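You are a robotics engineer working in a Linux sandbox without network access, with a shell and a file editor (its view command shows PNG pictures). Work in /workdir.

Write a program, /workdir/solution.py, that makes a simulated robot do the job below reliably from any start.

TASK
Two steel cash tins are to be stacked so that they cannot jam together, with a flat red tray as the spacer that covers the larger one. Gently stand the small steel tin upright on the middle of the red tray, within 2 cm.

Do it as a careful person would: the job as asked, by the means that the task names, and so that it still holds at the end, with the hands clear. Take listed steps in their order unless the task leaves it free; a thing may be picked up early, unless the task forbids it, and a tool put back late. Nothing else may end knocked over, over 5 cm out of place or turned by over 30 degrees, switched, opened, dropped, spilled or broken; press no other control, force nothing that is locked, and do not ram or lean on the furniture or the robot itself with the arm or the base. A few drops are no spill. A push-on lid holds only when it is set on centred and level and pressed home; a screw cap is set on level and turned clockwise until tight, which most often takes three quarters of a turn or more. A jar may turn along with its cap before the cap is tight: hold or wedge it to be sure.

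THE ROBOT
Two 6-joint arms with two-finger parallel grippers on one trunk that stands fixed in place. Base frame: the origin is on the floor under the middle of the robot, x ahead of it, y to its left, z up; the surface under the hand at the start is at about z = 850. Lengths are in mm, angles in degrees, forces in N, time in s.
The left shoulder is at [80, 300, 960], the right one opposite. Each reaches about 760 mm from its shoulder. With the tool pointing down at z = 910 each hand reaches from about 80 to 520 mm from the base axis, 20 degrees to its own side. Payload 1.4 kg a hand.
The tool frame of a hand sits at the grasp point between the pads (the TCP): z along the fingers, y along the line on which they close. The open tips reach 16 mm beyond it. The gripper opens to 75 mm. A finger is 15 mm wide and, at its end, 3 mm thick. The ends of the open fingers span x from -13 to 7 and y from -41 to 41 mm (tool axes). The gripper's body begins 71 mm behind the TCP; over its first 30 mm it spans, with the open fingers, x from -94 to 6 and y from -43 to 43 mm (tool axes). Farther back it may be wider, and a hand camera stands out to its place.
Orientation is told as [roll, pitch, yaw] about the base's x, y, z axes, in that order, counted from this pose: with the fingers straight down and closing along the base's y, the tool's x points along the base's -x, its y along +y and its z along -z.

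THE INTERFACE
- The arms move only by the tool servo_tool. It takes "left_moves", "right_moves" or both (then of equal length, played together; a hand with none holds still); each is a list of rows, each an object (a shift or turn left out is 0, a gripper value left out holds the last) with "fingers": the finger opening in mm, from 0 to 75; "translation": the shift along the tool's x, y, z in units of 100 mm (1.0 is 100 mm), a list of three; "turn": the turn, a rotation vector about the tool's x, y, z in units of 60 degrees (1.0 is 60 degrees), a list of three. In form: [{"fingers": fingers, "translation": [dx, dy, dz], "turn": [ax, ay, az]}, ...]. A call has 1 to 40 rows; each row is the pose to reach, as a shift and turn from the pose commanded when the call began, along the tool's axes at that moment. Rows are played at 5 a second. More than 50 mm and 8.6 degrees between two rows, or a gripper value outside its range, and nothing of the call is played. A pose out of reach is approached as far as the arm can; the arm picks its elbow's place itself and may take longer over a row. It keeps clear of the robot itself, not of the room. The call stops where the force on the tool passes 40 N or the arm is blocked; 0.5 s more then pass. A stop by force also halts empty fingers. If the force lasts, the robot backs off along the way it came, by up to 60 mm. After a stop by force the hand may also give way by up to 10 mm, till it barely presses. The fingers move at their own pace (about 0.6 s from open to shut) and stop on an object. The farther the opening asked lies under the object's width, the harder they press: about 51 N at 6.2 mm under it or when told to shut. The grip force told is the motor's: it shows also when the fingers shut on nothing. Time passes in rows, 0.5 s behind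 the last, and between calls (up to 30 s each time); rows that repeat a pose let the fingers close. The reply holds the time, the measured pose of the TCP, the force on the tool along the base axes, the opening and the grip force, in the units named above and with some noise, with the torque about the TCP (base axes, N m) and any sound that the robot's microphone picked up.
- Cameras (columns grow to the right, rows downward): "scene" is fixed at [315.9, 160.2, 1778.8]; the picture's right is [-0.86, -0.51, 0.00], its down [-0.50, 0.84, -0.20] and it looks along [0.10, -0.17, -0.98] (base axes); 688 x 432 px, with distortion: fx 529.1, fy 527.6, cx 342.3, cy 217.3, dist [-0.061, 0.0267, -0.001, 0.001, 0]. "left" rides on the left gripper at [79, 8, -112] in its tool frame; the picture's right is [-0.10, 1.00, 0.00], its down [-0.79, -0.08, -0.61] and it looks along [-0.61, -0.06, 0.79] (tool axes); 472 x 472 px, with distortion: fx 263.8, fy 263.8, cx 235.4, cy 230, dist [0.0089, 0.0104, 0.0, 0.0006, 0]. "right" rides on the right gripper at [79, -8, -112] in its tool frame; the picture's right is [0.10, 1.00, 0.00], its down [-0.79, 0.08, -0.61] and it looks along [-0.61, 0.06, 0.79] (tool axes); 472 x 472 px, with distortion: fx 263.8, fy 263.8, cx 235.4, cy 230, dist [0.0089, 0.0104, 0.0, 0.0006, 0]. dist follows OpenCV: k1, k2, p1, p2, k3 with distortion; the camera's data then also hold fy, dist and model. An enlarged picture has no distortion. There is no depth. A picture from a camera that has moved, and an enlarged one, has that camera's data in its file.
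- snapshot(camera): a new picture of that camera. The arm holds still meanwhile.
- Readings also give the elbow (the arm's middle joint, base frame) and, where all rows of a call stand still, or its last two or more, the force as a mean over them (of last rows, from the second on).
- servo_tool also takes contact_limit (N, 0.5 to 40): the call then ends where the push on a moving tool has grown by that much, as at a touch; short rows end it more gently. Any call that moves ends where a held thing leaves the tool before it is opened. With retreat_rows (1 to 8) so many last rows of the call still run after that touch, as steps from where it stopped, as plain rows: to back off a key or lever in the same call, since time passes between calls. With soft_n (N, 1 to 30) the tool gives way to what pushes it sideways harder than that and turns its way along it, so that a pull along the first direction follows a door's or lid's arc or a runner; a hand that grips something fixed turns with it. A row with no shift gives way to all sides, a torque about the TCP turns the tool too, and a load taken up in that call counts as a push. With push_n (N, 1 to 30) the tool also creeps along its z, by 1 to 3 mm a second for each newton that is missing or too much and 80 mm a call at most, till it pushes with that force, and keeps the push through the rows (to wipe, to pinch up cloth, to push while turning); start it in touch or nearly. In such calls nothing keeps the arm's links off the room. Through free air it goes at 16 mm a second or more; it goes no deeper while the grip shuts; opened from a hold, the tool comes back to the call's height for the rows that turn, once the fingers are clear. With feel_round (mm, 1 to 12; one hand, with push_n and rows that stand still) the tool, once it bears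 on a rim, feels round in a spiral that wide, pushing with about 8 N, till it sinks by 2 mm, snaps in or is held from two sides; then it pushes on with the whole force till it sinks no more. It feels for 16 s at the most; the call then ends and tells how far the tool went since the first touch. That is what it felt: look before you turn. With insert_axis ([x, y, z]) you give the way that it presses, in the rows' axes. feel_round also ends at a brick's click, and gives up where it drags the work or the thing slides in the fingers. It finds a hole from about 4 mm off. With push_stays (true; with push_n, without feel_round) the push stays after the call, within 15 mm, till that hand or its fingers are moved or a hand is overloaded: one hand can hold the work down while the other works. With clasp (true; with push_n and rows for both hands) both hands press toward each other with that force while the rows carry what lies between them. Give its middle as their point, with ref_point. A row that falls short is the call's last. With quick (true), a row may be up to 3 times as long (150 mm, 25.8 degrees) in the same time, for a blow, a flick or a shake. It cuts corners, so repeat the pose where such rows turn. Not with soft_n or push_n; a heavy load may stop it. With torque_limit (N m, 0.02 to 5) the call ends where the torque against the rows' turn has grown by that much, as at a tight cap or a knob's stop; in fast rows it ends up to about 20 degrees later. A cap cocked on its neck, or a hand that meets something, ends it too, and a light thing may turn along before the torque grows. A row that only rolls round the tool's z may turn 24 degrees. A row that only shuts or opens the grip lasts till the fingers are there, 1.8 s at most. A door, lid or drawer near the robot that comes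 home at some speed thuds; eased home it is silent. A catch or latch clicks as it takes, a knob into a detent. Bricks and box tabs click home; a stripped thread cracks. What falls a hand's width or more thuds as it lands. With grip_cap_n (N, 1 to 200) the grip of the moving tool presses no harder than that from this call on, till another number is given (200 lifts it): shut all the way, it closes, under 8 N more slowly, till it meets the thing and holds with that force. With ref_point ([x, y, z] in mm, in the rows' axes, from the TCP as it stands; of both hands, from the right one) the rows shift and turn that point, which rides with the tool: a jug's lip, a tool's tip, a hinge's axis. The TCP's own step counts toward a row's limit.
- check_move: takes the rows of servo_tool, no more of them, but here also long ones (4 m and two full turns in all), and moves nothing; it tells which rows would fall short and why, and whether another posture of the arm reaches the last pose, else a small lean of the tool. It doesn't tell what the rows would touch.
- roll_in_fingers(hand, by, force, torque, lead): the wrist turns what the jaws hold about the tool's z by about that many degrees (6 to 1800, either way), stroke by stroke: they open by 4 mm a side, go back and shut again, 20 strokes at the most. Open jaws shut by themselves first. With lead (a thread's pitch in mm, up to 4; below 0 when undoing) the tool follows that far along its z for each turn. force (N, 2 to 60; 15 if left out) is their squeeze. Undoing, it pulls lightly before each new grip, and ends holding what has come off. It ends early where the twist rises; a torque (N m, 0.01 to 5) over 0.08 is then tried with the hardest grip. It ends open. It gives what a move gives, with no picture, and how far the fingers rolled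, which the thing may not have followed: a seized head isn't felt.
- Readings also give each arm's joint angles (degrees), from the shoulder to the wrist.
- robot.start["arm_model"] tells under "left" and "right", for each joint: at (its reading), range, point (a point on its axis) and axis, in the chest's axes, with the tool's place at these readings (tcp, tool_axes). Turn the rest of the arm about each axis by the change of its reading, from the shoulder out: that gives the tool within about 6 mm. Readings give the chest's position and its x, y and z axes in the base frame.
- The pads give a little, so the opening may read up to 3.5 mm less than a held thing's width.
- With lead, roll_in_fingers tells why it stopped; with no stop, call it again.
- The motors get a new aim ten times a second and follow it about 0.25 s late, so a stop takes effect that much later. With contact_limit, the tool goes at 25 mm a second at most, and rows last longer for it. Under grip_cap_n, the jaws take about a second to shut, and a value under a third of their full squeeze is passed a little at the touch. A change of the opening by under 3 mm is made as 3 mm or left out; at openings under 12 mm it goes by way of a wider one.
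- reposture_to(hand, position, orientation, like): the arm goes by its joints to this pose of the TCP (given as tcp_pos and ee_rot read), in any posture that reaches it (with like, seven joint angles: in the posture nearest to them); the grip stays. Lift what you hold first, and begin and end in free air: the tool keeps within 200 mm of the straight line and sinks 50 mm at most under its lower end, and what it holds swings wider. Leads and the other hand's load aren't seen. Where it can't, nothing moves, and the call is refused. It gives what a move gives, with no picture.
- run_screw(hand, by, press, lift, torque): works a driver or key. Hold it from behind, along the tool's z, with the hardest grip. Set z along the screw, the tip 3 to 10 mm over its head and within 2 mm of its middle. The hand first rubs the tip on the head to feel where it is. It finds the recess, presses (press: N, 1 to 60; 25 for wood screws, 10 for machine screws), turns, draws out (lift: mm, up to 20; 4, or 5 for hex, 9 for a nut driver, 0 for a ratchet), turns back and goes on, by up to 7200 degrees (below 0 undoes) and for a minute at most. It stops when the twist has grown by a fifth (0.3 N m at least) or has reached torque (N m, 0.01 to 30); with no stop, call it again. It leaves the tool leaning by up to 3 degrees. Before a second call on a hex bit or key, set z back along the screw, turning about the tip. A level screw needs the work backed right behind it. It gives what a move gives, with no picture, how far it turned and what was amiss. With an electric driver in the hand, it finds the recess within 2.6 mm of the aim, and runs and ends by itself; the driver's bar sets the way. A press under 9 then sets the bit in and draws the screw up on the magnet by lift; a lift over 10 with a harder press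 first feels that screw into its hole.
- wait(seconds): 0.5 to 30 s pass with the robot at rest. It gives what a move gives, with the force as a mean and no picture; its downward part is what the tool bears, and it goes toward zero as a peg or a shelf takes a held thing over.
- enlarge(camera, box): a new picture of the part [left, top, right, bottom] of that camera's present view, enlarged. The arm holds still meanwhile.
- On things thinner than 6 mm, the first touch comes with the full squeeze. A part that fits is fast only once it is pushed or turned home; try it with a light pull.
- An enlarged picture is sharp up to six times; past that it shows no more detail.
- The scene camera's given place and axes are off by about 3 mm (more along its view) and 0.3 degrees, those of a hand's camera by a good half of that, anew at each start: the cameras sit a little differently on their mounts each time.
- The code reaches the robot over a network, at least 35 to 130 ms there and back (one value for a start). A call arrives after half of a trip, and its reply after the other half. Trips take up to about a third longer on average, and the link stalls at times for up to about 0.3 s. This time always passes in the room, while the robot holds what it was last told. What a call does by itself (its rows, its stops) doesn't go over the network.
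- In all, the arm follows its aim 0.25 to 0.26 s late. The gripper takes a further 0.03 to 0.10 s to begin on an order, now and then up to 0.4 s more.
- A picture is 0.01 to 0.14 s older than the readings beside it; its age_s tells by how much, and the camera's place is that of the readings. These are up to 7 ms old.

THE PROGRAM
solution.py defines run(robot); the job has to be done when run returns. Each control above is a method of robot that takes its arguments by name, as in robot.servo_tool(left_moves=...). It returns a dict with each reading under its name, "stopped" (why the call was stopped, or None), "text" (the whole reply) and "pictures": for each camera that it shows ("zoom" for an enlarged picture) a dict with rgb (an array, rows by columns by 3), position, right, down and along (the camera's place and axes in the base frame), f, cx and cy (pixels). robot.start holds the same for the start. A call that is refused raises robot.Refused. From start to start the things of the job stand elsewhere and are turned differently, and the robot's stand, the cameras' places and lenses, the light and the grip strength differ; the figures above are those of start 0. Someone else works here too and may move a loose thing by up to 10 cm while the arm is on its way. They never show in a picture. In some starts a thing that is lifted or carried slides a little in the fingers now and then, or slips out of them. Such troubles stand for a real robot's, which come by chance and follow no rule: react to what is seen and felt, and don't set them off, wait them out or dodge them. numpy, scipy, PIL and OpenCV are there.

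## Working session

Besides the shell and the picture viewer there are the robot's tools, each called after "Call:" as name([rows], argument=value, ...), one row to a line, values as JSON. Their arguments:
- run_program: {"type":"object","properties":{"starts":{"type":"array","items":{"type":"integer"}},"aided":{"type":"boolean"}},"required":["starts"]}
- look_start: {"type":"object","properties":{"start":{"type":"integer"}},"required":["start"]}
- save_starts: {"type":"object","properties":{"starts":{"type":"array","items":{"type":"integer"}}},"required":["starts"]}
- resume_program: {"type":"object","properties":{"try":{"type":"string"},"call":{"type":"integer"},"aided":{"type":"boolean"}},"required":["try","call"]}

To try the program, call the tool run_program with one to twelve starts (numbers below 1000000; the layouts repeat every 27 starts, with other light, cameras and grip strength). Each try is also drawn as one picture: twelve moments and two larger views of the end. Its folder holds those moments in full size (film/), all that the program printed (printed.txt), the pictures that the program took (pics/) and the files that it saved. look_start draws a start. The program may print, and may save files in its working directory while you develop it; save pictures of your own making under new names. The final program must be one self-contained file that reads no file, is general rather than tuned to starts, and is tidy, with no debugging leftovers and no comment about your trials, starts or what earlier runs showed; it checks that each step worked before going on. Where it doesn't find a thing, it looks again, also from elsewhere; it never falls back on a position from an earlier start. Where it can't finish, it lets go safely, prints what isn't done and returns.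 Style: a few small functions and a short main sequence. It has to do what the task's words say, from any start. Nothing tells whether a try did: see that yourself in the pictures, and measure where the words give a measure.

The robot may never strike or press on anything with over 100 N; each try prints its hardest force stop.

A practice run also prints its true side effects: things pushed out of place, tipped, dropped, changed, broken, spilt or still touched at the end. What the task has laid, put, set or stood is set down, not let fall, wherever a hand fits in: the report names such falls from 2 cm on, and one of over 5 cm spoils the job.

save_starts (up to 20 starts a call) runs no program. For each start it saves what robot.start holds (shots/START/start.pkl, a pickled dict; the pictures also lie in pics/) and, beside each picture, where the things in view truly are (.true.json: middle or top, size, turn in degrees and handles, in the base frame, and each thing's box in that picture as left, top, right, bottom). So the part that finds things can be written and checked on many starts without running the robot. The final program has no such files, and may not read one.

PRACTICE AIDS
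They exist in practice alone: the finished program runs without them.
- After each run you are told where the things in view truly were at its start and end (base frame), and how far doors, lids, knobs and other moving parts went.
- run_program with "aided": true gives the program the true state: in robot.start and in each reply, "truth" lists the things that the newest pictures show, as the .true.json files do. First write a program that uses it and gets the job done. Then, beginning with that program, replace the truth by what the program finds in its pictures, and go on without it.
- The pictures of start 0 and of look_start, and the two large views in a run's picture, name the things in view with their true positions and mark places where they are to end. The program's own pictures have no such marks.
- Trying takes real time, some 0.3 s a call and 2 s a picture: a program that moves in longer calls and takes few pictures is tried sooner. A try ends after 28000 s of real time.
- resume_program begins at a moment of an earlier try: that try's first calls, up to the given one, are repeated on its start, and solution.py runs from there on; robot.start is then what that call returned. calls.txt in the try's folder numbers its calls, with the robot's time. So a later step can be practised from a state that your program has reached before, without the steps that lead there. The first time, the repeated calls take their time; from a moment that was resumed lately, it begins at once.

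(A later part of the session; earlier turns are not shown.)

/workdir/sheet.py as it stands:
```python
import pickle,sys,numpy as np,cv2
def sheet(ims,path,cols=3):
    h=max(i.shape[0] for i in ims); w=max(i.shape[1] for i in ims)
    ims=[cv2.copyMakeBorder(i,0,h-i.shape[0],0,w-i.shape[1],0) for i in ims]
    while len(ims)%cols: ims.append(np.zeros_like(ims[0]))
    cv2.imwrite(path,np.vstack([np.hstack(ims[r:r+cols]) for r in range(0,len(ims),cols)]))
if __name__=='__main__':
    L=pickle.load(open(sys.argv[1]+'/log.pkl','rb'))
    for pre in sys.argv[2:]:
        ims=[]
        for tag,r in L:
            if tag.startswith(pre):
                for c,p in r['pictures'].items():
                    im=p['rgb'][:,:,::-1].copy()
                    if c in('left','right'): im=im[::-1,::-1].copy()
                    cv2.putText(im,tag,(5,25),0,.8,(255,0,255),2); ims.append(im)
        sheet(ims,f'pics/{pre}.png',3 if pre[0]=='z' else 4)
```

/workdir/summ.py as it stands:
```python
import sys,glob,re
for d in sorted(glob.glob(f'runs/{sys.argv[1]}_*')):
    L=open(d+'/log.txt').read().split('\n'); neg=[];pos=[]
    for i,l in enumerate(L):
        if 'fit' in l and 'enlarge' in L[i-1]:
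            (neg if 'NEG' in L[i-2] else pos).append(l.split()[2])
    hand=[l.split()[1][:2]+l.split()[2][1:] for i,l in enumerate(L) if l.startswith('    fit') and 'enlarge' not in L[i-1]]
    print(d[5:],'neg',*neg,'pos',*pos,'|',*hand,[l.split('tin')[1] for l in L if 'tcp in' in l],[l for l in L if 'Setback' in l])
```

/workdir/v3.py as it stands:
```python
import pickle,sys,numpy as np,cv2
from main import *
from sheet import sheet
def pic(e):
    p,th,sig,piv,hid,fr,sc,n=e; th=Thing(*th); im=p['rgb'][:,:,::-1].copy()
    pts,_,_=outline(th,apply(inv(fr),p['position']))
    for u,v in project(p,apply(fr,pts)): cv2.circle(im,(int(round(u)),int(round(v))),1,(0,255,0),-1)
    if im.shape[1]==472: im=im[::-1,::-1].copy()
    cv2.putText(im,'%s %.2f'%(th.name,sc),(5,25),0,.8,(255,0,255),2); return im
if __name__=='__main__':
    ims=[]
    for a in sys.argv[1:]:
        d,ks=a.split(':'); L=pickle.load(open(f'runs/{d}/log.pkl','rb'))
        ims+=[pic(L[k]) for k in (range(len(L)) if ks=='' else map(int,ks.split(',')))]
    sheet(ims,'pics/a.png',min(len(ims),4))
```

Call:
run_program(starts=[101,202,303,404,505,606,707,808,909,1010,1111,1212])

```text
start 101: the program ran to its end; ended at 51 s after 40 calls; force stops 0; side effects: none; picture: runs/009_start101/film.png
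truly, at the start (base frame, mm): cash tin middle [460.0, -40.0, 867.0], turned -90.0 degrees; cash tray middle [500.0, 150.0, 890.0], turned 0.0 degrees; hand vacuum middle [570.0, -309.0, 926.0], turned -85.0 degrees; cash tin middle [500.0, 150.0, 867.0], turned -90.0 degrees; humidifier dial middle [615.0, 335.0, 900.0], turned to 0.0 degrees (shut 0.0, open 120.0); hand vacuum power button middle [577.0, -389.0, 1002.0], slid to -0.0 (shut 0.0, open 2.0); coin middle [476.0, -66.0, 855.0], turned -118.0 degrees; coin middle [476.0, -40.0, 855.0], turned 8.0 degrees; coin middle [476.0, -14.0, 855.0], turned -136.0 degrees; humidifier middle [720.0, 370.0, 945.0], turned -90.0 degrees; filling jug middle [657.0, 542.0, 920.0], turned 110.0 degrees; humidifier lid middle [713.0, 370.0, 1048.0], turned to -0.0 degrees (shut 0.0, open 100.0); kitchen scale tare button middle [664.0, 45.0, 869.0], slid to -0.0 (shut 0.0, open 2.0); bin bags drawer middle [480.0, 186.0, 515.0], slid to 0.0 (shut 0.0, open 336.0); kitchen scale middle [750.0, 100.0, 859.0], turned -90.0 degrees; cleaners cupboard door middle [356.0, -319.0, 448.0], turned to 0.0 degrees (shut 0.0, open 100.0)
truly, at the end (base frame, mm): cash tin middle [506.0, 150.0, 905.0], turned -91.0 degrees; cash tray middle [500.0, 150.0, 890.0], turned 0.0 degrees; hand vacuum middle [570.0, -309.0, 926.0], turned -85.0 degrees; hand vacuum power button middle [577.0, -389.0, 1002.0], slid to -0.0 (shut 0.0, open 2.0); coin middle [522.0, 175.0, 893.0], turned -137.0 degrees; coin middle [522.0, 150.0, 893.0], turned 7.0 degrees; coin middle [521.0, 125.0, 893.0], turned -119.0 degrees; humidifier dial middle [615.0, 335.0, 900.0], turned to 0.0 degrees (shut 0.0, open 120.0); humidifier lid middle [713.0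, 370.0, 1048.0], turned to -0.0 degrees (shut 0.0, open 100.0); filling jug middle [657.0, 542.0, 920.0], turned 110.0 degrees; humidifier middle [720.0, 370.0, 945.0], turned -90.0 degrees; room shampoo bottle middle [830.0, -250.0, 924.0], turned -90.0 degrees; kitchen scale tare button middle [664.0, 45.0, 869.0], slid to -0.0 (shut 0.0, open 2.0); cleaners cupboard door middle [356.0, -319.0, 448.0], turned to 0.0 degrees (shut 0.0, open 100.0); bottle cap middle [830.0, -250.0, 989.0], turned -90.0 degrees
truly, parts that move: humidifier dial turns from 0 (shut) to 120 (open) degrees: 0 at the start, 0 to 0 on the way, 0 at the end; hand vacuum power button slides from 0 (shut) to 2 (open) mm: -0 at the start, -0 to -0 on the way, -0 at the end; humidifier lid turns from 0 (shut) to 100 (open) degrees: -0 at the start, -0 to -0 on the way, -0 at the end; kitchen scale tare button slides from 0 (shut) to 2 (open) mm: -0 at the start, -0 to -0 on the way, -0 at the end; bin bags drawer slides from 0 (shut) to 336 (open) mm: 0 at the start, 0 to 0 on the way, 0 at the end; cleaners cupboard door turns from 0 (shut) to 100 (open) degrees: 0 at the start, 0 to 0 on the way, 0 at the end
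Done: the tin stands on the middle of the tray.

start 202: the program ran to its end; ended at 58 s after 47 calls; force stops 0; side effects: none; picture: runs/009_start202/film.png
truly, at the start (base frame, mm): cash tin middle [460.0, 10.0, 867.0], turned -90.0 degrees; cash tray middle [500.0, 200.0, 890.0], turned 0.0 degrees; hand vacuum middle [570.0, -259.0, 926.0], turned -85.0 degrees; cash tin middle [500.0, 200.0, 867.0], turned -90.0 degrees; dusters drawer middle [480.0, 236.0, 695.0], slid to 0.0 (shut 0.0, open 336.0); coin middle [476.0, -16.0, 855.0], turned -118.0 degrees; coin middle [476.0, 36.0, 855.0], turned -136.0 degrees; humidifier dial middle [615.0, 385.0, 900.0], turned to 0.0 degrees (shut 0.0, open 120.0); coin middle [476.0, 10.0, 855.0], turned 8.0 degrees; kitchen scale tare button middle [664.0, 95.0, 869.0], slid to -0.0 (shut 0.0, open 2.0); bin bags drawer middle [480.0, 236.0, 515.0], slid to 0.0 (shut 0.0, open 336.0); humidifier middle [720.0, 420.0, 945.0], turned -90.0 degrees; cleaners cupboard door middle [356.0, -269.0, 448.0], turned to 0.0 degrees (shut 0.0, open 100.0); room shampoo bottle middle [830.0, -200.0, 924.0], turned -90.0 degrees
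truly, at the end (base frame, mm): cash tin middle [506.0, 200.0, 905.0], turned -89.0 degrees; cash tray middle [500.0, 200.0, 890.0], turned 0.0 degrees; hand vacuum middle [570.0, -259.0, 926.0], turned -85.0 degrees; coin middle [520.0, 227.0, 893.0], turned -135.0 degrees; coin middle [522.0, 202.0, 893.0], turned 9.0 degrees; coin middle [521.0, 176.0, 893.0], turned -118.0 degrees; humidifier dial middle [615.0, 385.0, 900.0], turned to 0.0 degrees (shut 0.0, open 120.0); dusters drawer middle [480.0, 236.0, 695.0], slid to 0.0 (shut 0.0, open 336.0); humidifier lid middle [713.0, 420.0, 1048.0], turned to -0.0 degrees (shut 0.0, open 100.0); humidifier middle [720.0, 420.0, 945.0], turned -90.0 degrees; kitchen scale tare button middle [664.0, 95.0, 869.0], slid to -0.0 (shut 0.0, open 2.0); cleaners cupboard door middle [356.0, -269.0, 448.0], turned to 0.0 degrees (shut 0.0, open 100.0); room shampoo bottle middle [830.0, -200.0, 924.0], turned -90.0 degrees; filling jug middle [657.0, 592.0, 920.0], turned 110.0 degrees
truly, parts that move: dusters drawer slides from 0 (shut) to 336 (open) mm: 0 at the start, 0 to 0 on the way, 0 at the end; humidifier dial turns from 0 (shut) to 120 (open) degrees: 0 at the start, 0 to 0 on the way, 0 at the end; kitchen scale tare button slides from 0 (shut) to 2 (open) mm: -0 at the start, -0 to -0 on the way, -0 at the end; bin bags drawer slides from 0 (shut) to 336 (open) mm: 0 at the start, 0 to 0 on the way, 0 at the end; cleaners cupboard door turns from 0 (shut) to 100 (open) degrees: 0 at the start, 0 to 0 on the way, 0 at the end; humidifier lid turns from 0 (shut) to 100 (open) degrees: -0 at the start, -0 to -0 on the way, -0 at the end
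Done: the tin stands on the middle of the tray.

start 303: the program ran to its end; ended at 53 s after 43 calls; force stops 0; side effects: none; picture: runs/009_start303/film.png
truly, at the start (base frame, mm): cash tin middle [510.0, -40.0, 867.0], turned -90.0 degrees; cash tray middle [550.0, 150.0, 890.0], turned 0.0 degrees; cash tin middle [550.0, 150.0, 867.0], turned -90.0 degrees; hand vacuum middle [620.0, -309.0, 926.0], turned -85.0 degrees; dusters drawer middle [530.0, 186.0, 695.0], slid to 0.0 (shut 0.0, open 336.0); coin middle [526.0, -66.0, 855.0], turned -118.0 degrees; humidifier dial middle [665.0, 335.0, 900.0], turned to 0.0 degrees (shut 0.0, open 120.0); hand vacuum power button middle [627.0, -389.0, 1002.0], slid to -0.0 (shut 0.0, open 2.0); coin middle [526.0, -40.0, 855.0], turned 8.0 degrees; coin middle [526.0, -14.0, 855.0], turned -136.0 degrees; humidifier middle [770.0, 370.0, 945.0], turned -90.0 degrees; filling jug middle [707.0, 542.0, 920.0], turned 110.0 degrees; humidifier lid middle [763.0, 370.0, 1048.0], turned to -0.0 degrees (shut 0.0, open 100.0); kitchen scale tare button middle [714.0, 45.0, 869.0], slid to -0.0 (shut 0.0, open 2.0); bin bags drawer middle [530.0, 186.0, 515.0], slid to 0.0 (shut 0.0, open 336.0); cleaners cupboard door middle [406.0, -319.0, 448.0], turned to 0.0 degrees (shut 0.0, open 100.0)
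truly, at the end (base frame, mm): cash tin middle [555.0, 149.0, 905.0], turned -90.0 degrees; cash tray middle [550.0, 150.0, 890.0], turned 0.0 degrees; hand vacuum middle [620.0, -309.0, 926.0], turned -85.0 degrees; hand vacuum power button middle [627.0, -389.0, 1002.0], slid to -0.0 (shut 0.0, open 2.0); coin middle [571.0, 175.0, 893.0], turned -136.0 degrees; coin middle [571.0, 149.0, 893.0], turned 7.0 degrees; coin middle [571.0, 123.0, 893.0], turned -119.0 degrees; humidifier dial middle [665.0, 335.0, 900.0], turned to 0.0 degrees (shut 0.0, open 120.0); dusters drawer middle [530.0, 186.0, 695.0], slid to 0.0 (shut 0.0, open 336.0); cleaners cupboard door middle [406.0, -319.0, 448.0], turned to 0.0 degrees (shut 0.0, open 100.0)
truly, parts that move: dusters drawer slides from 0 (shut) to 336 (open) mm: 0 at the start, 0 to 0 on the way, 0 at the end; humidifier dial turns from 0 (shut) to 120 (open) degrees: 0 at the start, 0 to 0 on the way, 0 at the end; hand vacuum power button slides from 0 (shut) to 2 (open) mm: -0 at the start, -0 to -0 on the way, -0 at the end; humidifier lid turns from 0 (shut) to 100 (open) degrees: -0 at the start, -0 to -0 on the way, -0 at the end; kitchen scale tare button slides from 0 (shut) to 2 (open) mm: -0 at the start, -0 to -0 on the way, -0 at the end; bin bags drawer slides from 0 (shut) to 336 (open) mm: 0 at the start, 0 to 0 on the way, 0 at the end; cleaners cupboard door turns from 0 (shut) to 100 (open) degrees: 0 at the start, 0 to 0 on the way, 0 at the end
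Done: the tin stands on the middle of the tray.

start 404: the program ran to its end; ended at 58 s after 49 calls; force stops 0; side effects: none; picture: runs/009_start404/film.png
truly, at the start (base frame, mm): cash tin middle [460.0, -140.0, 867.0], turned -90.0 degrees; cash tray middle [500.0, 50.0, 890.0], turned 0.0 degrees; coin middle [476.0, -166.0, 855.0], turned -118.0 degrees; coin middle [476.0, -140.0, 855.0], turned 8.0 degrees; coin middle [476.0, -114.0, 855.0], turned -136.0 degrees; hand vacuum middle [570.0, -409.0, 926.0], turned -85.0 degrees; humidifier dial middle [615.0, 235.0, 900.0], turned to 0.0 degrees (shut 0.0, open 120.0); cash tin middle [500.0, 50.0, 867.0], turned -90.0 degrees; hand vacuum power button middle [577.0, -489.0, 1002.0], slid to -0.0 (shut 0.0, open 2.0); filling jug middle [657.0, 442.0, 920.0], turned 110.0 degrees; humidifier middle [720.0, 270.0, 945.0], turned -90.0 degrees; humidifier lid middle [713.0, 270.0, 1048.0], turned to -0.0 degrees (shut 0.0, open 100.0); kitchen scale tare button middle [664.0, -55.0, 869.0], slid to -0.0 (shut 0.0, open 2.0); room shampoo bottle middle [830.0, -350.0, 924.0], turned -90.0 degrees; bin bags drawer middle [480.0, 86.0, 515.0], slid to 0.0 (shut 0.0, open 336.0); shampoo stock bottle middle [830.0, -230.0, 949.0], turned -90.0 degrees
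truly, at the end (base frame, mm): cash tin middle [506.0, 50.0, 905.0], turned -91.0 degrees; cash tray middle [500.0, 50.0, 890.0], turned 0.0 degrees; humidifier dial middle [615.0, 235.0, 900.0], turned to 0.0 degrees (shut 0.0, open 120.0); coin middle [522.0, 77.0, 894.0], turned -137.0 degrees; coin middle [521.0, 61.0, 893.0], turned 9.0 degrees; cash tin middle [500.0, 50.0, 867.0], turned -90.0 degrees; hand vacuum middle [570.0, -409.0, 926.0], turned -85.0 degrees; coin middle [522.0, 34.0, 893.0], turned -118.0 degrees; filling jug middle [657.0, 442.0, 920.0], turned 110.0 degrees; dusters drawer middle [480.0, 86.0, 695.0], slid to 0.0 (shut 0.0, open 336.0); hand vacuum power button middle [577.0, -489.0, 1002.0], slid to -0.0 (shut 0.0, open 2.0); humidifier middle [720.0, 270.0, 945.0], turned -90.0 degrees; humidifier lid middle [713.0, 270.0, 1048.0], turned to -0.0 degrees (shut 0.0, open 100.0); bin bags drawer middle [480.0, 86.0, 515.0], slid to 0.0 (shut 0.0, open 336.0); kitchen scale tare button middle [664.0, -55.0, 869.0], slid to -0.0 (shut 0.0, open 2.0)
truly, parts that move: humidifier dial turns from 0 (shut) to 120 (open) degrees: 0 at the start, 0 to 0 on the way, 0 at the end; hand vacuum power button slides from 0 (shut) to 2 (open) mm: -0 at the start, -0 to -0 on the way, -0 at the end; humidifier lid turns from 0 (shut) to 100 (open) degrees: -0 at the start, -0 to -0 on the way, -0 at the end; kitchen scale tare button slides from 0 (shut) to 2 (open) mm: -0 at the start, -0 to -0 on the way, -0 at the end; bin bags drawer slides from 0 (shut) to 336 (open) mm: 0 at the start, 0 to 0 on the way, 0 at the end; dusters drawer slides from 0 (shut) to 336 (open) mm: 0 at the start, 0 to 0 on the way, 0 at the end
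Done: the tin stands on the middle of the tray.

start 505: the program ran to its end; ended at 63 s after 53 calls; force stops 0; side effects: none; picture: runs/009_start505/film.png
truly, at the start (base frame, mm): cash tin middle [510.0, -40.0, 867.0], turned -90.0 degrees; cash tray middle [550.0, 150.0, 890.0], turned 0.0 degrees; cash tin middle [550.0, 150.0, 867.0], turned -90.0 degrees; hand vacuum middle [620.0, -309.0, 926.0], turned -85.0 degrees; dusters drawer middle [530.0, 186.0, 695.0], slid to 0.0 (shut 0.0, open 336.0); coin middle [526.0, -66.0, 855.0], turned -118.0 degrees; humidifier dial middle [665.0, 335.0, 900.0], turned to 0.0 degrees (shut 0.0, open 120.0); hand vacuum power button middle [627.0, -389.0, 1002.0], slid to -0.0 (shut 0.0, open 2.0); coin middle [526.0, -40.0, 855.0], turned 8.0 degrees; coin middle [526.0, -14.0, 855.0], turned -136.0 degrees; humidifier middle [770.0, 370.0, 945.0], turned -90.0 degrees; filling jug middle [707.0, 542.0, 920.0], turned 110.0 degrees; humidifier lid middle [763.0, 370.0, 1048.0], turned to -0.0 degrees (shut 0.0, open 100.0); kitchen scale tare button middle [714.0, 45.0, 869.0], slid to -0.0 (shut 0.0, open 2.0); bin bags drawer middle [530.0, 186.0, 515.0], slid to 0.0 (shut 0.0, open 336.0); cleaners cupboard door middle [406.0, -319.0, 448.0], turned to 0.0 degrees (shut 0.0, open 100.0)
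truly, at the end (base frame, mm): cash tin middle [558.0, 152.0, 905.0], turned -89.0 degrees; cash tray middle [550.0, 150.0, 890.0], turned 0.0 degrees; hand vacuum middle [620.0, -309.0, 926.0], turned -85.0 degrees; hand vacuum power button middle [627.0, -389.0, 1002.0], slid to -0.0 (shut 0.0, open 2.0); coin middle [574.0, 179.0, 893.0], turned -135.0 degrees; coin middle [574.0, 153.0, 893.0], turned 8.0 degrees; coin middle [574.0, 127.0, 893.0], turned -118.0 degrees; humidifier dial middle [665.0, 335.0, 900.0], turned to 0.0 degrees (shut 0.0, open 120.0); dusters drawer middle [530.0, 186.0, 695.0], slid to 0.0 (shut 0.0, open 336.0); cleaners cupboard door middle [406.0, -319.0, 448.0], turned to 0.0 degrees (shut 0.0, open 100.0); humidifier lid middle [763.0, 370.0, 1048.0], turned to -0.0 degrees (shut 0.0, open 100.0)
truly, parts that move: dusters drawer slides from 0 (shut) to 336 (open) mm: 0 at the start, 0 to 0 on the way, 0 at the end; humidifier dial turns from 0 (shut) to 120 (open) degrees: 0 at the start, 0 to 0 on the way, 0 at the end; hand vacuum power button slides from 0 (shut) to 2 (open) mm: -0 at the start, -0 to -0 on the way, -0 at the end; humidifier lid turns from 0 (shut) to 100 (open) degrees: -0 at the start, -0 to -0 on the way, -0 at the end; kitchen scale tare button slides from 0 (shut) to 2 (open) mm: -0 at the start, -0 to -0 on the way, -0 at the end; bin bags drawer slides from 0 (shut) to 336 (open) mm: 0 at the start, 0 to 0 on the way, 0 at the end; cleaners cupboard door turns from 0 (shut) to 100 (open) degrees: 0 at the start, 0 to 0 on the way, 0 at the end
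Done: the tin stands on the middle of the tray.

start 606: the program ran to its end; ended at 64 s after 55 calls; force stops 0; side effects: none; picture: runs/009_start606/film.png
truly, at the start (base frame, mm): cash tin middle [510.0, -40.0, 867.0], turned -90.0 degrees; cash tray middle [550.0, 150.0, 890.0], turned 0.0 degrees; cash tin middle [550.0, 150.0, 867.0], turned -90.0 degrees; hand vacuum middle [620.0, -309.0, 926.0], turned -85.0 degrees; dusters drawer middle [530.0, 186.0, 695.0], slid to 0.0 (shut 0.0, open 336.0); coin middle [526.0, -66.0, 855.0], turned -118.0 degrees; humidifier dial middle [665.0, 335.0, 900.0], turned to 0.0 degrees (shut 0.0, open 120.0); coin middle [526.0, -40.0, 855.0], turned 8.0 degrees; coin middle [526.0, -14.0, 855.0], turned -136.0 degrees; humidifier middle [770.0, 370.0, 945.0], turned -90.0 degrees; filling jug middle [707.0, 542.0, 920.0], turned 110.0 degrees; humidifier lid middle [763.0, 370.0, 1048.0], turned to -0.0 degrees (shut 0.0, open 100.0); kitchen scale tare button middle [714.0, 45.0, 869.0], slid to -0.0 (shut 0.0, open 2.0); bin bags drawer middle [530.0, 186.0, 515.0], slid to 0.0 (shut 0.0, open 336.0); cleaners cupboard door middle [406.0, -319.0, 448.0], turned to 0.0 degrees (shut 0.0, open 100.0); kitchen scale middle [800.0, 100.0, 859.0], turned -90.0 degrees
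truly, at the end (base frame, mm): cash tin middle [556.0, 149.0, 905.0], turned -91.0 degrees; cash tray middle [550.0, 150.0, 890.0], turned 0.0 degrees; hand vacuum middle [620.0, -309.0, 926.0], turned -85.0 degrees; coin middle [572.0, 176.0, 893.0], turned -137.0 degrees; coin middle [572.0, 150.0, 893.0], turned 7.0 degrees; coin middle [571.0, 124.0, 893.0], turned -119.0 degrees; humidifier dial middle [665.0, 335.0, 900.0], turned to 0.0 degrees (shut 0.0, open 120.0); dusters drawer middle [530.0, 186.0, 695.0], slid to 0.0 (shut 0.0, open 336.0); cleaners cupboard door middle [406.0, -319.0, 448.0], turned to 0.0 degrees (shut 0.0, open 100.0)
truly, parts that move: dusters drawer slides from 0 (shut) to 336 (open) mm: 0 at the start, 0 to 0 on the way, 0 at the end; humidifier dial turns from 0 (shut) to 120 (open) degrees: 0 at the start, 0 to 0 on the way, 0 at the end; humidifier lid turns from 0 (shut) to 100 (open) degrees: -0 at the start, -0 to -0 on the way, -0 at the end; kitchen scale tare button slides from 0 (shut) to 2 (open) mm: -0 at the start, -0 to -0 on the way, -0 at the end; bin bags drawer slides from 0 (shut) to 336 (open) mm: 0 at the start, 0 to 0 on the way, 0 at the end; cleaners cupboard door turns from 0 (shut) to 100 (open) degrees: 0 at the start, 0 to 0 on the way, 0 at the end
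Done: the tin stands on the middle of the tray.

start 707: the program ran to its end; ended at 57 s after 47 calls; force stops 0; side effects: none; picture: runs/009_start707/film.png
truly, at the start (base frame, mm): cash tin middle [510.0, -90.0, 867.0], turned -90.0 degrees; cash tray middle [550.0, 100.0, 890.0], turned 0.0 degrees; coin middle [526.0, -116.0, 855.0], turned -118.0 degrees; coin middle [526.0, -90.0, 855.0], turned 8.0 degrees; hand vacuum middle [620.0, -359.0, 926.0], turned -85.0 degrees; cash tin middle [550.0, 100.0, 867.0], turned -90.0 degrees; coin middle [526.0, -64.0, 855.0], turned -136.0 degrees; dusters drawer middle [530.0, 136.0, 695.0], slid to 0.0 (shut 0.0, open 336.0); hand vacuum power button middle [627.0, -439.0, 1002.0], slid to -0.0 (shut 0.0, open 2.0); filling jug middle [707.0, 492.0, 920.0], turned 110.0 degrees; humidifier middle [770.0, 320.0, 945.0], turned -90.0 degrees; bin bags drawer middle [530.0, 136.0, 515.0], slid to 0.0 (shut 0.0, open 336.0); kitchen scale tare button middle [714.0, -5.0, 869.0], slid to -0.0 (shut 0.0, open 2.0); cleaners cupboard door middle [406.0, -369.0, 448.0], turned to 0.0 degrees (shut 0.0, open 100.0)
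truly, at the end (base frame, mm): cash tin middle [555.0, 101.0, 905.0], turned -90.0 degrees; cash tray middle [550.0, 100.0, 890.0], turned 0.0 degrees; hand vacuum middle [620.0, -359.0, 926.0], turned -85.0 degrees; hand vacuum power button middle [627.0, -439.0, 1002.0], slid to -0.0 (shut 0.0, open 2.0); coin middle [571.0, 127.0, 893.0], turned -136.0 degrees; coin middle [571.0, 101.0, 893.0], turned 8.0 degrees; humidifier dial middle [665.0, 285.0, 900.0], turned to 0.0 degrees (shut 0.0, open 120.0); coin middle [571.0, 75.0, 893.0], turned -118.0 degrees; dusters drawer middle [530.0, 136.0, 695.0], slid to 0.0 (shut 0.0, open 336.0); kitchen scale tare button middle [714.0, -5.0, 869.0], slid to -0.0 (shut 0.0, open 2.0); cleaners cupboard door middle [406.0, -369.0, 448.0], turned to 0.0 degrees (shut 0.0, open 100.0)
truly, parts that move: dusters drawer slides from 0 (shut) to 336 (open) mm: 0 at the start, 0 to 0 on the way, 0 at the end; hand vacuum power button slides from 0 (shut) to 2 (open) mm: -0 at the start, -0 to -0 on the way, -0 at the end; bin bags drawer slides from 0 (shut) to 336 (open) mm: 0 at the start, 0 to 0 on the way, 0 at the end; kitchen scale tare button slides from 0 (shut) to 2 (open) mm: -0 at the start, -0 to -0 on the way, -0 at the end; cleaners cupboard door turns from 0 (shut) to 100 (open) degrees: 0 at the start, 0 to 0 on the way, 0 at the end; humidifier dial turns from 0 (shut) to 120 (open) degrees: 0 at the start, 0 to 0 on the way, 0 at the end; humidifier lid turns from 0 (shut) to 100 (open) degrees: -0 at the start, -0 to -0 on the way, -0 at the end
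Done: the tin stands on the middle of the tray.

start 808: the program ran to its end; ended at 56 s after 45 calls; force stops 0; side effects: none; picture: runs/009_start808/film.png
truly, at the start (base frame, mm): cash tin middle [460.0, -40.0, 867.0], turned -90.0 degrees; cash tray middle [500.0, 150.0, 890.0], turned 0.0 degrees; cash tin middle [500.0, 150.0, 867.0], turned -90.0 degrees; hand vacuum middle [570.0, -309.0, 926.0], turned -85.0 degrees; humidifier dial middle [615.0, 335.0, 900.0], turned to 0.0 degrees (shut 0.0, open 120.0); hand vacuum power button middle [577.0, -389.0, 1002.0], slid to -0.0 (shut 0.0, open 2.0); dusters drawer middle [480.0, 186.0, 695.0], slid to 0.0 (shut 0.0, open 336.0); coin middle [476.0, -66.0, 855.0], turned -118.0 degrees; coin middle [476.0, -40.0, 855.0], turned 8.0 degrees; coin middle [476.0, -14.0, 855.0], turned -136.0 degrees; humidifier middle [720.0, 370.0, 945.0], turned -90.0 degrees; humidifier lid middle [713.0, 370.0, 1048.0], turned to -0.0 degrees (shut 0.0, open 100.0); filling jug middle [657.0, 542.0, 920.0], turned 110.0 degrees; kitchen scale tare button middle [664.0, 45.0, 869.0], slid to -0.0 (shut 0.0, open 2.0); bin bags drawer middle [480.0, 186.0, 515.0], slid to 0.0 (shut 0.0, open 336.0); kitchen scale middle [750.0, 100.0, 859.0], turned -90.0 degrees
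truly, at the end (base frame, mm): cash tin middle [504.0, 149.0, 905.0], turned -91.0 degrees; cash tray middle [500.0, 150.0, 890.0], turned 0.0 degrees; hand vacuum middle [570.0, -309.0, 926.0], turned -85.0 degrees; hand vacuum power button middle [577.0, -389.0, 1002.0], slid to -0.0 (shut 0.0, open 2.0); coin middle [520.0, 175.0, 893.0], turned -137.0 degrees; coin middle [520.0, 149.0, 893.0], turned 7.0 degrees; cash tin middle [500.0, 150.0, 867.0], turned -90.0 degrees; coin middle [519.0, 123.0, 893.0], turned -119.0 degrees; humidifier dial middle [615.0, 335.0, 900.0], turned to 0.0 degrees (shut 0.0, open 120.0); dusters drawer middle [480.0, 186.0, 695.0], slid to 0.0 (shut 0.0, open 336.0); humidifier lid middle [713.0, 370.0, 1048.0], turned to -0.0 degrees (shut 0.0, open 100.0); filling jug middle [657.0, 542.0, 920.0], turned 110.0 degrees; humidifier middle [720.0, 370.0, 945.0], turned -90.0 degrees; room shampoo bottle middle [830.0, -250.0, 924.0], turned -90.0 degrees; kitchen scale tare button middle [664.0, 45.0, 869.0], slid to -0.0 (shut 0.0, open 2.0); cleaners cupboard door middle [356.0, -319.0, 448.0], turned to 0.0 degrees (shut 0.0, open 100.0)
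truly, parts that move: humidifier dial turns from 0 (shut) to 120 (open) degrees: 0 at the start, 0 to 0 on the way, 0 at the end; hand vacuum power button slides from 0 (shut) to 2 (open) mm: -0 at the start, -0 to -0 on the way, -0 at the end; dusters drawer slides from 0 (shut) to 336 (open) mm: 0 at the start, 0 to 0 on the way, 0 at the end; humidifier lid turns from 0 (shut) to 100 (open) degrees: -0 at the start, -0 to -0 on the way, -0 at the end; kitchen scale tare button slides from 0 (shut) to 2 (open) mm: -0 at the start, -0 to -0 on the way, -0 at the end; bin bags drawer slides from 0 (shut) to 336 (open) mm: 0 at the start, 0 to 0 on the way, 0 at the end; cleaners cupboard door turns from 0 (shut) to 100 (open) degrees: 0 at the start, 0 to 0 on the way, 0 at the end
Done: the tin stands on the middle of the tray.

start 909: the program ran to its end; ended at 139 s after 108 calls; force stops 0; side effects: none; picture: runs/009_start909/film.png
truly, at the start (base frame, mm): cash tin middle [460.0, -140.0, 867.0], turned -90.0 degrees; cash tray middle [500.0, 50.0, 890.0], turned 0.0 degrees; coin middle [476.0, -166.0, 855.0], turned -118.0 degrees; coin middle [476.0, -140.0, 855.0], turned 8.0 degrees; coin middle [476.0, -114.0, 855.0], turned -136.0 degrees; humidifier dial middle [615.0, 235.0, 900.0], turned to 0.0 degrees (shut 0.0, open 120.0); hand vacuum middle [570.0, -409.0, 926.0], turned -85.0 degrees; cash tin middle [500.0, 50.0, 867.0], turned -90.0 degrees; filling jug middle [657.0, 442.0, 920.0], turned 110.0 degrees; humidifier middle [720.0, 270.0, 945.0], turned -90.0 degrees; humidifier lid middle [713.0, 270.0, 1048.0], turned to -0.0 degrees (shut 0.0, open 100.0); kitchen scale tare button middle [664.0, -55.0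, 869.0], slid to -0.0 (shut 0.0, open 2.0); room shampoo bottle middle [830.0, -350.0, 924.0], turned -90.0 degrees; shampoo stock bottle middle [830.0, -230.0, 949.0], turned -90.0 degrees; bottle cap middle [830.0, -350.0, 989.0], turned -90.0 degrees
truly, at the end (base frame, mm): cash tin middle [503.0, 48.0, 905.0], turned -93.0 degrees; cash tray middle [500.0, 50.0, 890.0], turned 0.0 degrees; humidifier dial middle [615.0, 235.0, 900.0], turned to 0.0 degrees (shut 0.0, open 120.0); coin middle [520.0, 72.0, 893.0], turned -139.0 degrees; cash tin middle [500.0, 50.0, 867.0], turned -90.0 degrees; coin middle [519.0, 48.0, 893.0], turned 4.0 degrees; hand vacuum middle [570.0, -409.0, 926.0], turned -85.0 degrees; filling jug middle [657.0, 442.0, 920.0], turned 110.0 degrees; coin middle [517.0, 22.0, 893.0], turned -122.0 degrees; hand vacuum power button middle [577.0, -489.0, 1002.0], slid to -0.0 (shut 0.0, open 2.0); humidifier middle [720.0, 270.0, 945.0], turned -90.0 degrees; humidifier lid middle [713.0, 270.0, 1048.0], turned to -0.0 degrees (shut 0.0, open 100.0); kitchen scale tare button middle [664.0, -55.0, 869.0], slid to -0.0 (shut 0.0, open 2.0)
truly, parts that move: humidifier dial turns from 0 (shut) to 120 (open) degrees: 0 at the start, 0 to 0 on the way, 0 at the end; humidifier lid turns from 0 (shut) to 100 (open) degrees: -0 at the start, -0 to -0 on the way, -0 at the end; kitchen scale tare button slides from 0 (shut) to 2 (open) mm: -0 at the start, -0 to -0 on the way, -0 at the end; hand vacuum power button slides from 0 (shut) to 2 (open) mm: -0 at the start, -0 to -0 on the way, -0 at the end
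Setback: the tin is not where it was expected.
Done: the tin stands on the middle of the tray.

start 1010: the program ran to its end; ended at 59 s after 50 calls; force stops 0; side effects: none; picture: runs/009_start1010/film.png
truly, at the start (base frame, mm): cash tin middle [510.0, 10.0, 867.0], turned -90.0 degrees; cash tray middle [550.0, 200.0, 890.0], turned 0.0 degrees; cash tin middle [550.0, 200.0, 867.0], turned -90.0 degrees; hand vacuum middle [620.0, -259.0, 926.0], turned -85.0 degrees; dusters drawer middle [530.0, 236.0, 695.0], slid to 0.0 (shut 0.0, open 336.0); hand vacuum power button middle [627.0, -339.0, 1002.0], slid to -0.0 (shut 0.0, open 2.0); humidifier dial middle [665.0, 385.0, 900.0], turned to 0.0 degrees (shut 0.0, open 120.0); coin middle [526.0, 36.0, 855.0], turned -136.0 degrees; coin middle [526.0, -16.0, 855.0], turned -118.0 degrees; coin middle [526.0, 10.0, 855.0], turned 8.0 degrees; kitchen scale tare button middle [714.0, 95.0, 869.0], slid to -0.0 (shut 0.0, open 2.0); humidifier middle [770.0, 420.0, 945.0], turned -90.0 degrees; bin bags drawer middle [530.0, 236.0, 515.0], slid to 0.0 (shut 0.0, open 336.0); humidifier lid middle [763.0, 420.0, 1048.0], turned to -0.0 degrees (shut 0.0, open 100.0); kitchen scale middle [800.0, 150.0, 859.0], turned -90.0 degrees; filling jug middle [707.0, 592.0, 920.0], turned 110.0 degrees
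truly, at the end (base frame, mm): cash tin middle [555.0, 200.0, 905.0], turned -89.0 degrees; cash tray middle [550.0, 200.0, 890.0], turned 0.0 degrees; hand vacuum middle [620.0, -259.0, 926.0], turned -85.0 degrees; hand vacuum power button middle [627.0, -339.0, 1002.0], slid to -0.0 (shut 0.0, open 2.0); coin middle [571.0, 226.0, 893.0], turned -135.0 degrees; coin middle [571.0, 200.0, 893.0], turned 8.0 degrees; coin middle [572.0, 174.0, 893.0], turned -118.0 degrees; humidifier dial middle [665.0, 385.0, 900.0], turned to 0.0 degrees (shut 0.0, open 120.0); dusters drawer middle [530.0, 236.0, 695.0], slid to 0.0 (shut 0.0, open 336.0); cleaners cupboard door middle [406.0, -269.0, 448.0], turned to 0.0 degrees (shut 0.0, open 100.0)
truly, parts that move: dusters drawer slides from 0 (shut) to 336 (open) mm: 0 at the start, 0 to 0 on the way, 0 at the end; hand vacuum power button slides from 0 (shut) to 2 (open) mm: -0 at the start, -0 to -0 on the way, -0 at the end; humidifier dial turns from 0 (shut) to 120 (open) degrees: 0 at the start, 0 to 0 on the way, 0 at the end; kitchen scale tare button slides from 0 (shut) to 2 (open) mm: -0 at the start, -0 to -0 on the way, -0 at the end; bin bags drawer slides from 0 (shut) to 336 (open) mm: 0 at the start, 0 to 0 on the way, 0 at the end; humidifier lid turns from 0 (shut) to 100 (open) degrees: -0 at the start, -0 to -0 on the way, -0 at the end; cleaners cupboard door turns from 0 (shut) to 100 (open) degrees: 0 at the start, 0 to 0 on the way, 0 at the end
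Done: the tin stands on the middle of the tray.

start 1111: the program ran to its end; ended at 53 s after 45 calls; force stops 0; side effects: none; picture: runs/009_start1111/film.png
truly, at the start (base frame, mm): cash tin middle [510.0, -90.0, 867.0], turned -90.0 degrees; cash tray middle [550.0, 100.0, 890.0], turned 0.0 degrees; coin middle [526.0, -116.0, 855.0], turned -118.0 degrees; coin middle [526.0, -90.0, 855.0], turned 8.0 degrees; hand vacuum middle [620.0, -359.0, 926.0], turned -85.0 degrees; cash tin middle [550.0, 100.0, 867.0], turned -90.0 degrees; humidifier dial middle [665.0, 285.0, 900.0], turned to 0.0 degrees (shut 0.0, open 120.0); coin middle [526.0, -64.0, 855.0], turned -136.0 degrees; dusters drawer middle [530.0, 136.0, 695.0], slid to 0.0 (shut 0.0, open 336.0); filling jug middle [707.0, 492.0, 920.0], turned 110.0 degrees; humidifier middle [770.0, 320.0, 945.0], turned -90.0 degrees; humidifier lid middle [763.0, 320.0, 1048.0], turned to -0.0 degrees (shut 0.0, open 100.0); bin bags drawer middle [530.0, 136.0, 515.0], slid to 0.0 (shut 0.0, open 336.0); kitchen scale tare button middle [714.0, -5.0, 869.0], slid to -0.0 (shut 0.0, open 2.0); cleaners cupboard door middle [406.0, -369.0, 448.0], turned to 0.0 degrees (shut 0.0, open 100.0)
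truly, at the end (base frame, mm): cash tin middle [552.0, 101.0, 905.0], turned -89.0 degrees; cash tray middle [550.0, 100.0, 890.0], turned 0.0 degrees; hand vacuum middle [620.0, -359.0, 926.0], turned -85.0 degrees; coin middle [567.0, 127.0, 893.0], turned -135.0 degrees; cash tin middle [550.0, 100.0, 867.0], turned -90.0 degrees; coin middle [568.0, 101.0, 893.0], turned 8.0 degrees; humidifier dial middle [665.0, 285.0, 900.0], turned to 0.0 degrees (shut 0.0, open 120.0); coin middle [568.0, 75.0, 893.0], turned -118.0 degrees; dusters drawer middle [530.0, 136.0, 695.0], slid to 0.0 (shut 0.0, open 336.0); kitchen scale tare button middle [714.0, -5.0, 869.0], slid to -0.0 (shut 0.0, open 2.0); filling jug middle [707.0, 492.0, 920.0], turned 110.0 degrees; cleaners cupboard door middle [406.0, -369.0, 448.0], turned to 0.0 degrees (shut 0.0, open 100.0)
truly, parts that move: humidifier dial turns from 0 (shut) to 120 (open) degrees: 0 at the start, 0 to 0 on the way, 0 at the end; dusters drawer slides from 0 (shut) to 336 (open) mm: 0 at the start, 0 to 0 on the way, 0 at the end; humidifier lid turns from 0 (shut) to 100 (open) degrees: -0 at the start, -0 to -0 on the way, -0 at the end; bin bags drawer slides from 0 (shut) to 336 (open) mm: 0 at the start, 0 to 0 on the way, 0 at the end; kitchen scale tare button slides from 0 (shut) to 2 (open) mm: -0 at the start, -0 to -0 on the way, -0 at the end; cleaners cupboard door turns from 0 (shut) to 100 (open) degrees: 0 at the start, 0 to 0 on the way, 0 at the end
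Done: the tin stands on the middle of the tray.

start 1212: the program ran to its end; ended at 55 s after 42 calls; force stops 0; side effects: none; picture: runs/009_start1212/film.png
truly, at the start (base frame, mm): cash tin middle [510.0, -90.0, 867.0], turned -90.0 degrees; cash tray middle [550.0, 100.0, 890.0], turned 0.0 degrees; coin middle [526.0, -116.0, 855.0], turned -118.0 degrees; coin middle [526.0, -90.0, 855.0], turned 8.0 degrees; hand vacuum middle [620.0, -359.0, 926.0], turned -85.0 degrees; cash tin middle [550.0, 100.0, 867.0], turned -90.0 degrees; coin middle [526.0, -64.0, 855.0], turned -136.0 degrees; humidifier dial middle [665.0, 285.0, 900.0], turned to 0.0 degrees (shut 0.0, open 120.0); dusters drawer middle [530.0, 136.0, 695.0], slid to 0.0 (shut 0.0, open 336.0); filling jug middle [707.0, 492.0, 920.0], turned 110.0 degrees; humidifier middle [770.0, 320.0, 945.0], turned -90.0 degrees; humidifier lid middle [763.0, 320.0, 1048.0], turned to -0.0 degrees (shut 0.0, open 100.0); bin bags drawer middle [530.0, 136.0, 515.0], slid to 0.0 (shut 0.0, open 336.0); kitchen scale tare button middle [714.0, -5.0, 869.0], slid to -0.0 (shut 0.0, open 2.0); cleaners cupboard door middle [406.0, -369.0, 448.0], turned to 0.0 degrees (shut 0.0, open 100.0)
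truly, at the end (base frame, mm): cash tin middle [555.0, 99.0, 905.0], turned -90.0 degrees; cash tray middle [550.0, 100.0, 890.0], turned 0.0 degrees; hand vacuum middle [620.0, -359.0, 926.0], turned -85.0 degrees; coin middle [571.0, 125.0, 893.0], turned -136.0 degrees; coin middle [571.0, 98.0, 893.0], turned 7.0 degrees; humidifier dial middle [665.0, 285.0, 900.0], turned to 0.0 degrees (shut 0.0, open 120.0); coin middle [571.0, 72.0, 893.0], turned -119.0 degrees; kitchen scale tare button middle [714.0, -5.0, 869.0], slid to -0.0 (shut 0.0, open 2.0); dusters drawer middle [530.0, 136.0, 695.0], slid to 0.0 (shut 0.0, open 336.0); filling jug middle [707.0, 492.0, 920.0], turned 110.0 degrees; cleaners cupboard door middle [406.0, -369.0, 448.0], turned to 0.0 degrees (shut 0.0, open 100.0)
truly, parts that move: humidifier dial turns from 0 (shut) to 120 (open) degrees: 0 at the start, 0 to 0 on the way, 0 at the end; dusters drawer slides from 0 (shut) to 336 (open) mm: 0 at the start, 0 to 0 on the way, 0 at the end; humidifier lid turns from 0 (shut) to 100 (open) degrees: -0 at the start, -0 to -0 on the way, -0 at the end; bin bags drawer slides from 0 (shut) to 336 (open) mm: 0 at the start, 0 to 0 on the way, 0 at the end; kitchen scale tare button slides from 0 (shut) to 2 (open) mm: -0 at the start, -0 to -0 on the way, -0 at the end; cleaners cupboard door turns from 0 (shut) to 100 (open) degrees: 0 at the start, 0 to 0 on the way, 0 at the end
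Done: the tin stands on the middle of the tray.
```

```bash
cd /workdir && python summ.py 009 | cut -c1-230; grep -n "fit\|PRINT\|rest" runs/009_start909/log.txt | cut -c1-110 | head -16; grep -B12 -A22 "PRINT Setback" runs/009_start909/log.txt | grep -v "fit\|go left" | cut -c1-135; python v3.py 009_start909:4,5,6,7,8,9,10,11
```

```text
009_start101 neg pos 0.87 0.77 0.88 0.80 | ti.71 ti.66 ti.70 ti.76 tr.86 ti.74 tr.92 [' [ 3.  40.6 28.2]'] []
009_start1010 neg pos 0.84 0.79 0.89 0.76 | ti.77 ti.69 ti.57 ti.74 tr.86 ti.72 tr.87 ti.71 tr.88 [' [ 3.8 40.1 30.3]'] []
009_start1111 neg pos 0.94 0.85 0.93 0.84 | ti.74 ti.62 ti.72 ti.63 ti.67 ti.70 tr.85 ti.68 tr.88 [' [-0.3 39.5 30.8]'] []
009_start1212 neg pos 0.73 0.66 0.74 0.84 | ti.67 ti.68 ti.72 ti.62 ti.77 tr.86 ti.74 tr.86 [' [ 0.6 41.5 26.4]'] []
009_start202 neg pos 0.85 0.77 0.86 0.69 | ti.66 ti.59 ti.66 ti.58 ti.64 tr.90 ti.66 tr.85 ti.62 tr.87 [' [ 2.8 39.7 29.7]'] []
009_start303 neg pos 0.87 0.69 0.31 0.88 0.73 | ti.70 ti.67 ti.62 ti.73 tr.88 ti.71 tr.92 [' [ 3.2 37.4 32.2]'] []
009_start404 neg pos 0.94 0.87 0.95 0.78 | ti.68 ti.59 ti.55 ti.56 ti.60 tr.77 ti.64 tr.80 ti.67 tr.79 [' [  3.5 -41.9  31.9]'] []
009_start505 neg pos 0.69 0.77 0.75 0.76 | ti.72 ti.74 ti.73 ti.71 ti.70 ti.75 tr.88 ti.69 tr.89 ti.71 tr.89 [' [ 2.  37.9 30. ]'] []
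009_start606 neg pos 0.73 0.71 0.78 0.71 | ti.59 ti.53 ti.59 ti.54 ti.56 ti.69 tr.85 ti.72 tr.85 ti.70 tr.90 [' [ 1.5 38.2 33. ]'] []
009_start707 neg pos 0.83 0.77 0.86 0.88 | ti.66 ti.64 ti.74 ti.62 ti.69 tr.84 ti.69 tr.88 ti.67 tr.91 [' [ 1.7 40.5 29.3]'] []
009_start808 neg pos 0.88 0.72 0.90 0.74 | ti.71 ti.71 ti.69 ti.67 ti.69 tr.87 ti.70 tr.91 [' [ 0.8 40.3 31.1]'] []
009_start909 neg pos 0.95 0.92 0.38 0.34 0.95 0.86 0.95 0.80 | ti.79 ti.73 ti.68 ti.69 ti.52 tr.85 ti.50 tr.82 ti.45 ti.78 ti.69 ti.67 ti.54 tr.82 ti.52 tr.85 ti.51 tr.87 [' [ -0.8 -41.5  30.3]', ' [  1.5 -40.   29.3]'] ['PRINT Se
3:    fit tray 0.95 [499.2  49.1 883.6] [-0.  0. -0.] moved [ 1.2  1.1 -0.4]
5:    fit tin 0.92 [ 460.1 -140.3  848.5] [ 0.  -0.   0.4] moved [-1.9 -0.3 -1.5]
7:    fit tin 0.38 [ 564.6 -330.6  849. ] [-0.1 -0.1  3.2] moved [ 2.6 -0.6 -1. ]
9:    fit tin 0.34 [ 561.4 -259.4  849.4] [-0.2  0.3  7.2] moved [ 3.4 -1.4 -0.6]
17:    fit tin 0.79 [ 464.  -129.   862.7] [ 2.5 -1.6  1. ] moved [ 4.1 11.3 12.7]
22:    fit tin 0.73 [ 463.1 -133.4  860. ] [ 2.  -1.5  1.5] moved [-0.  -3.  -0.7]
27:    fit tin 0.68 [ 460.2 -133.8  860.5] [ 1.9 -3.2  1.5] moved [-1.8  1.1  0.8]
33:    fit tin 0.69 [ 460.2 -132.1  861.4] [ 1.8 -3.4  1.7] moved [0.  1.7 0.6]
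44:    fit tin 0.52 [458.1  57.7 930.4] [0.1 1.9 0.4] moved [ 1.  -2.  -3.9]
45:    fit tray 0.85 [498.5  63.4 897.8] [ 3.8 -1.8  0.1] moved [-3.2  4.9 -0.1]
50:    fit tin 0.50 [452.2  62.5 930.3] [ 4.5 -1.7  1.6] moved [0.3 2.7 0.3]
51:    fit tray 0.82 [497.2  63.3 900.7] [ 3.6 -2.1 -0.1] moved [-1.2  0.1  2.6]
56:    fit tin 0.45 [496.   61.  919.1] [ 1.4 -2.4 -0.9] moved [ 0.7 -0.4 -0.2]
57:PRINT Setback: the tin is not where it was expected.
65:    resting [ 459.1 -174.5  890.2]
93:    fit tray 0.95 [499.2  49.1 883.5] [ 0.  0. -0.] moved [ 1.2  1.1 -0.5]
28 move<go<line_up<line_up<put_on_tra r n 3 d 8 r 5.2 [447.7, 17.5, 950.2] [5.2, -51.6, -4.6] F [4 4 0] w 2.0 t 33.9 
29 move<go<line_up<line_up<put_on_tra r n 2 d 11 r 1.1 [445.9, 17.3, 959.6] [6.6, -52.4, -5.8] F [ 2  2 -1] w 2.0 t 35.0 
30 snapshot {'camera': 'right'} 
31 move<go<line_up<line_up<put_on_tra r n 6 d 43 r 1.9 [485.8, 17.8, 962.6] [6.8, -53.6, -7.5] F [-4 -4 -2] w 2.0 t 37.6 
32 move<go<line_up<line_up<put_on_tra r n 3 d 12 r 1.1 [487.6, 17.1, 949.5] [4.8, -52.9, -5.9] F [-4 -3 -1] w 2.0 t 38.9 
33 snapshot {'camera': 'right'} 
PRINT Setback: the tin is not where it was expected.
34 move<lift_off<clear r n 3 d 11 r 0.0 [488.3, 17.1, 956.1] [4.6, -52.7, -5.8] F [-2 -1 -2] w 2.0 t 40.6 
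35 move<lift_off<clear r n 2 d 4 r 0.2 [487.6, 16.4, 956.8] [4.1, -52.5, -5.4] F [-2 -2 -3] w 2.0 t 41.6 
36 move<go<clear r n 11 d 193 r 6.5 [460.0, -172.7, 943.1] [3.7, -47.4, -1.6] F [5 2 0] w 2.0 t 44.5 
37 move<go<clear r n 2 d 14 r 0.8 [455.9, -175.1, 952.4] [2.5, -47.2, -0.2] F [ 2  2 -3] w 2.0 t 45.6 
38 move<go<clear r n 2 d 5 r 0.4 [459.1, -174.3, 958.5] [2.7, -47.6, -0.2] F [-3 -1 -4] w 2.0 t 46.6 
    resting [ 459.1 -174.5  890.2]
39 move<lower<lower<clear r n 4 d 6 r 0.2 [460.9, -173.7, 959.3] [3.1, -48.2, -0.5] F [2 2 0] w 2.0 t 48.0 
40 move<lower<lower<clear r n 4 d 6 r 0.7 [460.5, -174.5, 957.3] [3.3, -48.2, -0.7] F [0 0 1] w 2.0 t 49.6 
41 move<lower<lower<clear r n 4 d 6 r 0.8 [459.4, -174.7, 951.0] [2.8, -47.3, -0.3] F [0 0 1] w 2.0 t 51.1 
42 move<lower<lower<clear r n 4 d 6 r 0.2 [458.7, -174.2, 944.2] [2.7, -47.2, -0.1] F [0 0 1] w 2.0 t 52.5 
43 move<lower<lower<clear r n 4 d 6 r 0.4 [459.4, -174.0, 939.6] [3.0, -47.5, -0.6] F [0 0 1] w 2.0 t 54.0 
44 move<lower<lower<clear r n 4 d 6 r 0.1 [459.6, -173.5, 933.7] [2.9, -47.5, -0.5] F [0 0 1] w 2.0 t 55.4 
45 move<lower<lower<clear r n 4 d 6 r 0.1 [459.4, -173.9, 927.4] [2.8, -47.6, -0.4] F [0 1 1] w 2.0 t 56.9 
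46 move<lower<lower<clear r n 4 d 6 r 0.1 [459.5, -174.0, 920.6] [2.8, -47.5, -0.4] F [-1  0  2] w 2.0 t 58.4 
47 move<lower<lower<clear r n 4 d 6 r 0.0 [459.1, -174.0, 915.6] [2.8, -47.6, -0.4] F [ 0 -1  2] w 2.0 t 59.8 
48 move<lower<lower<clear r n 4 d 6 r 0.1 [459.5, -174.7, 909.0] [2.8, -47.5, -0.5] F [3 2 1] w 2.0 t 61.2 
49 move<lower<lower<clear r n 4 d 6 r 0.1 [459.5, -174.5, 902.5] [2.6, -47.1, -0.3] F [0 0 0] w 2.0 t 62.7 
50 move<lower<lower<clear r n 3 d 4 r 0.4 [459.6, -174.3, 899.8] [2.9, -47.7, -0.5] F [-1  0  2] w 2.0 t 63.9 
51 move<lower<lower<clear r n 3 d 3 r 0.2 [459.0, -174.2, 895.5] [2.9, -47.6, -0.5] F [0 1 2] w 2.0 t 65.2 
52 move<lower<lower<clear r n 3 d 3 r 0.1 [459.1, -174.3, 892.0] [2.8, -47.5, -0.4] F [-2  1  1] w 2.0 t 66.4 
```

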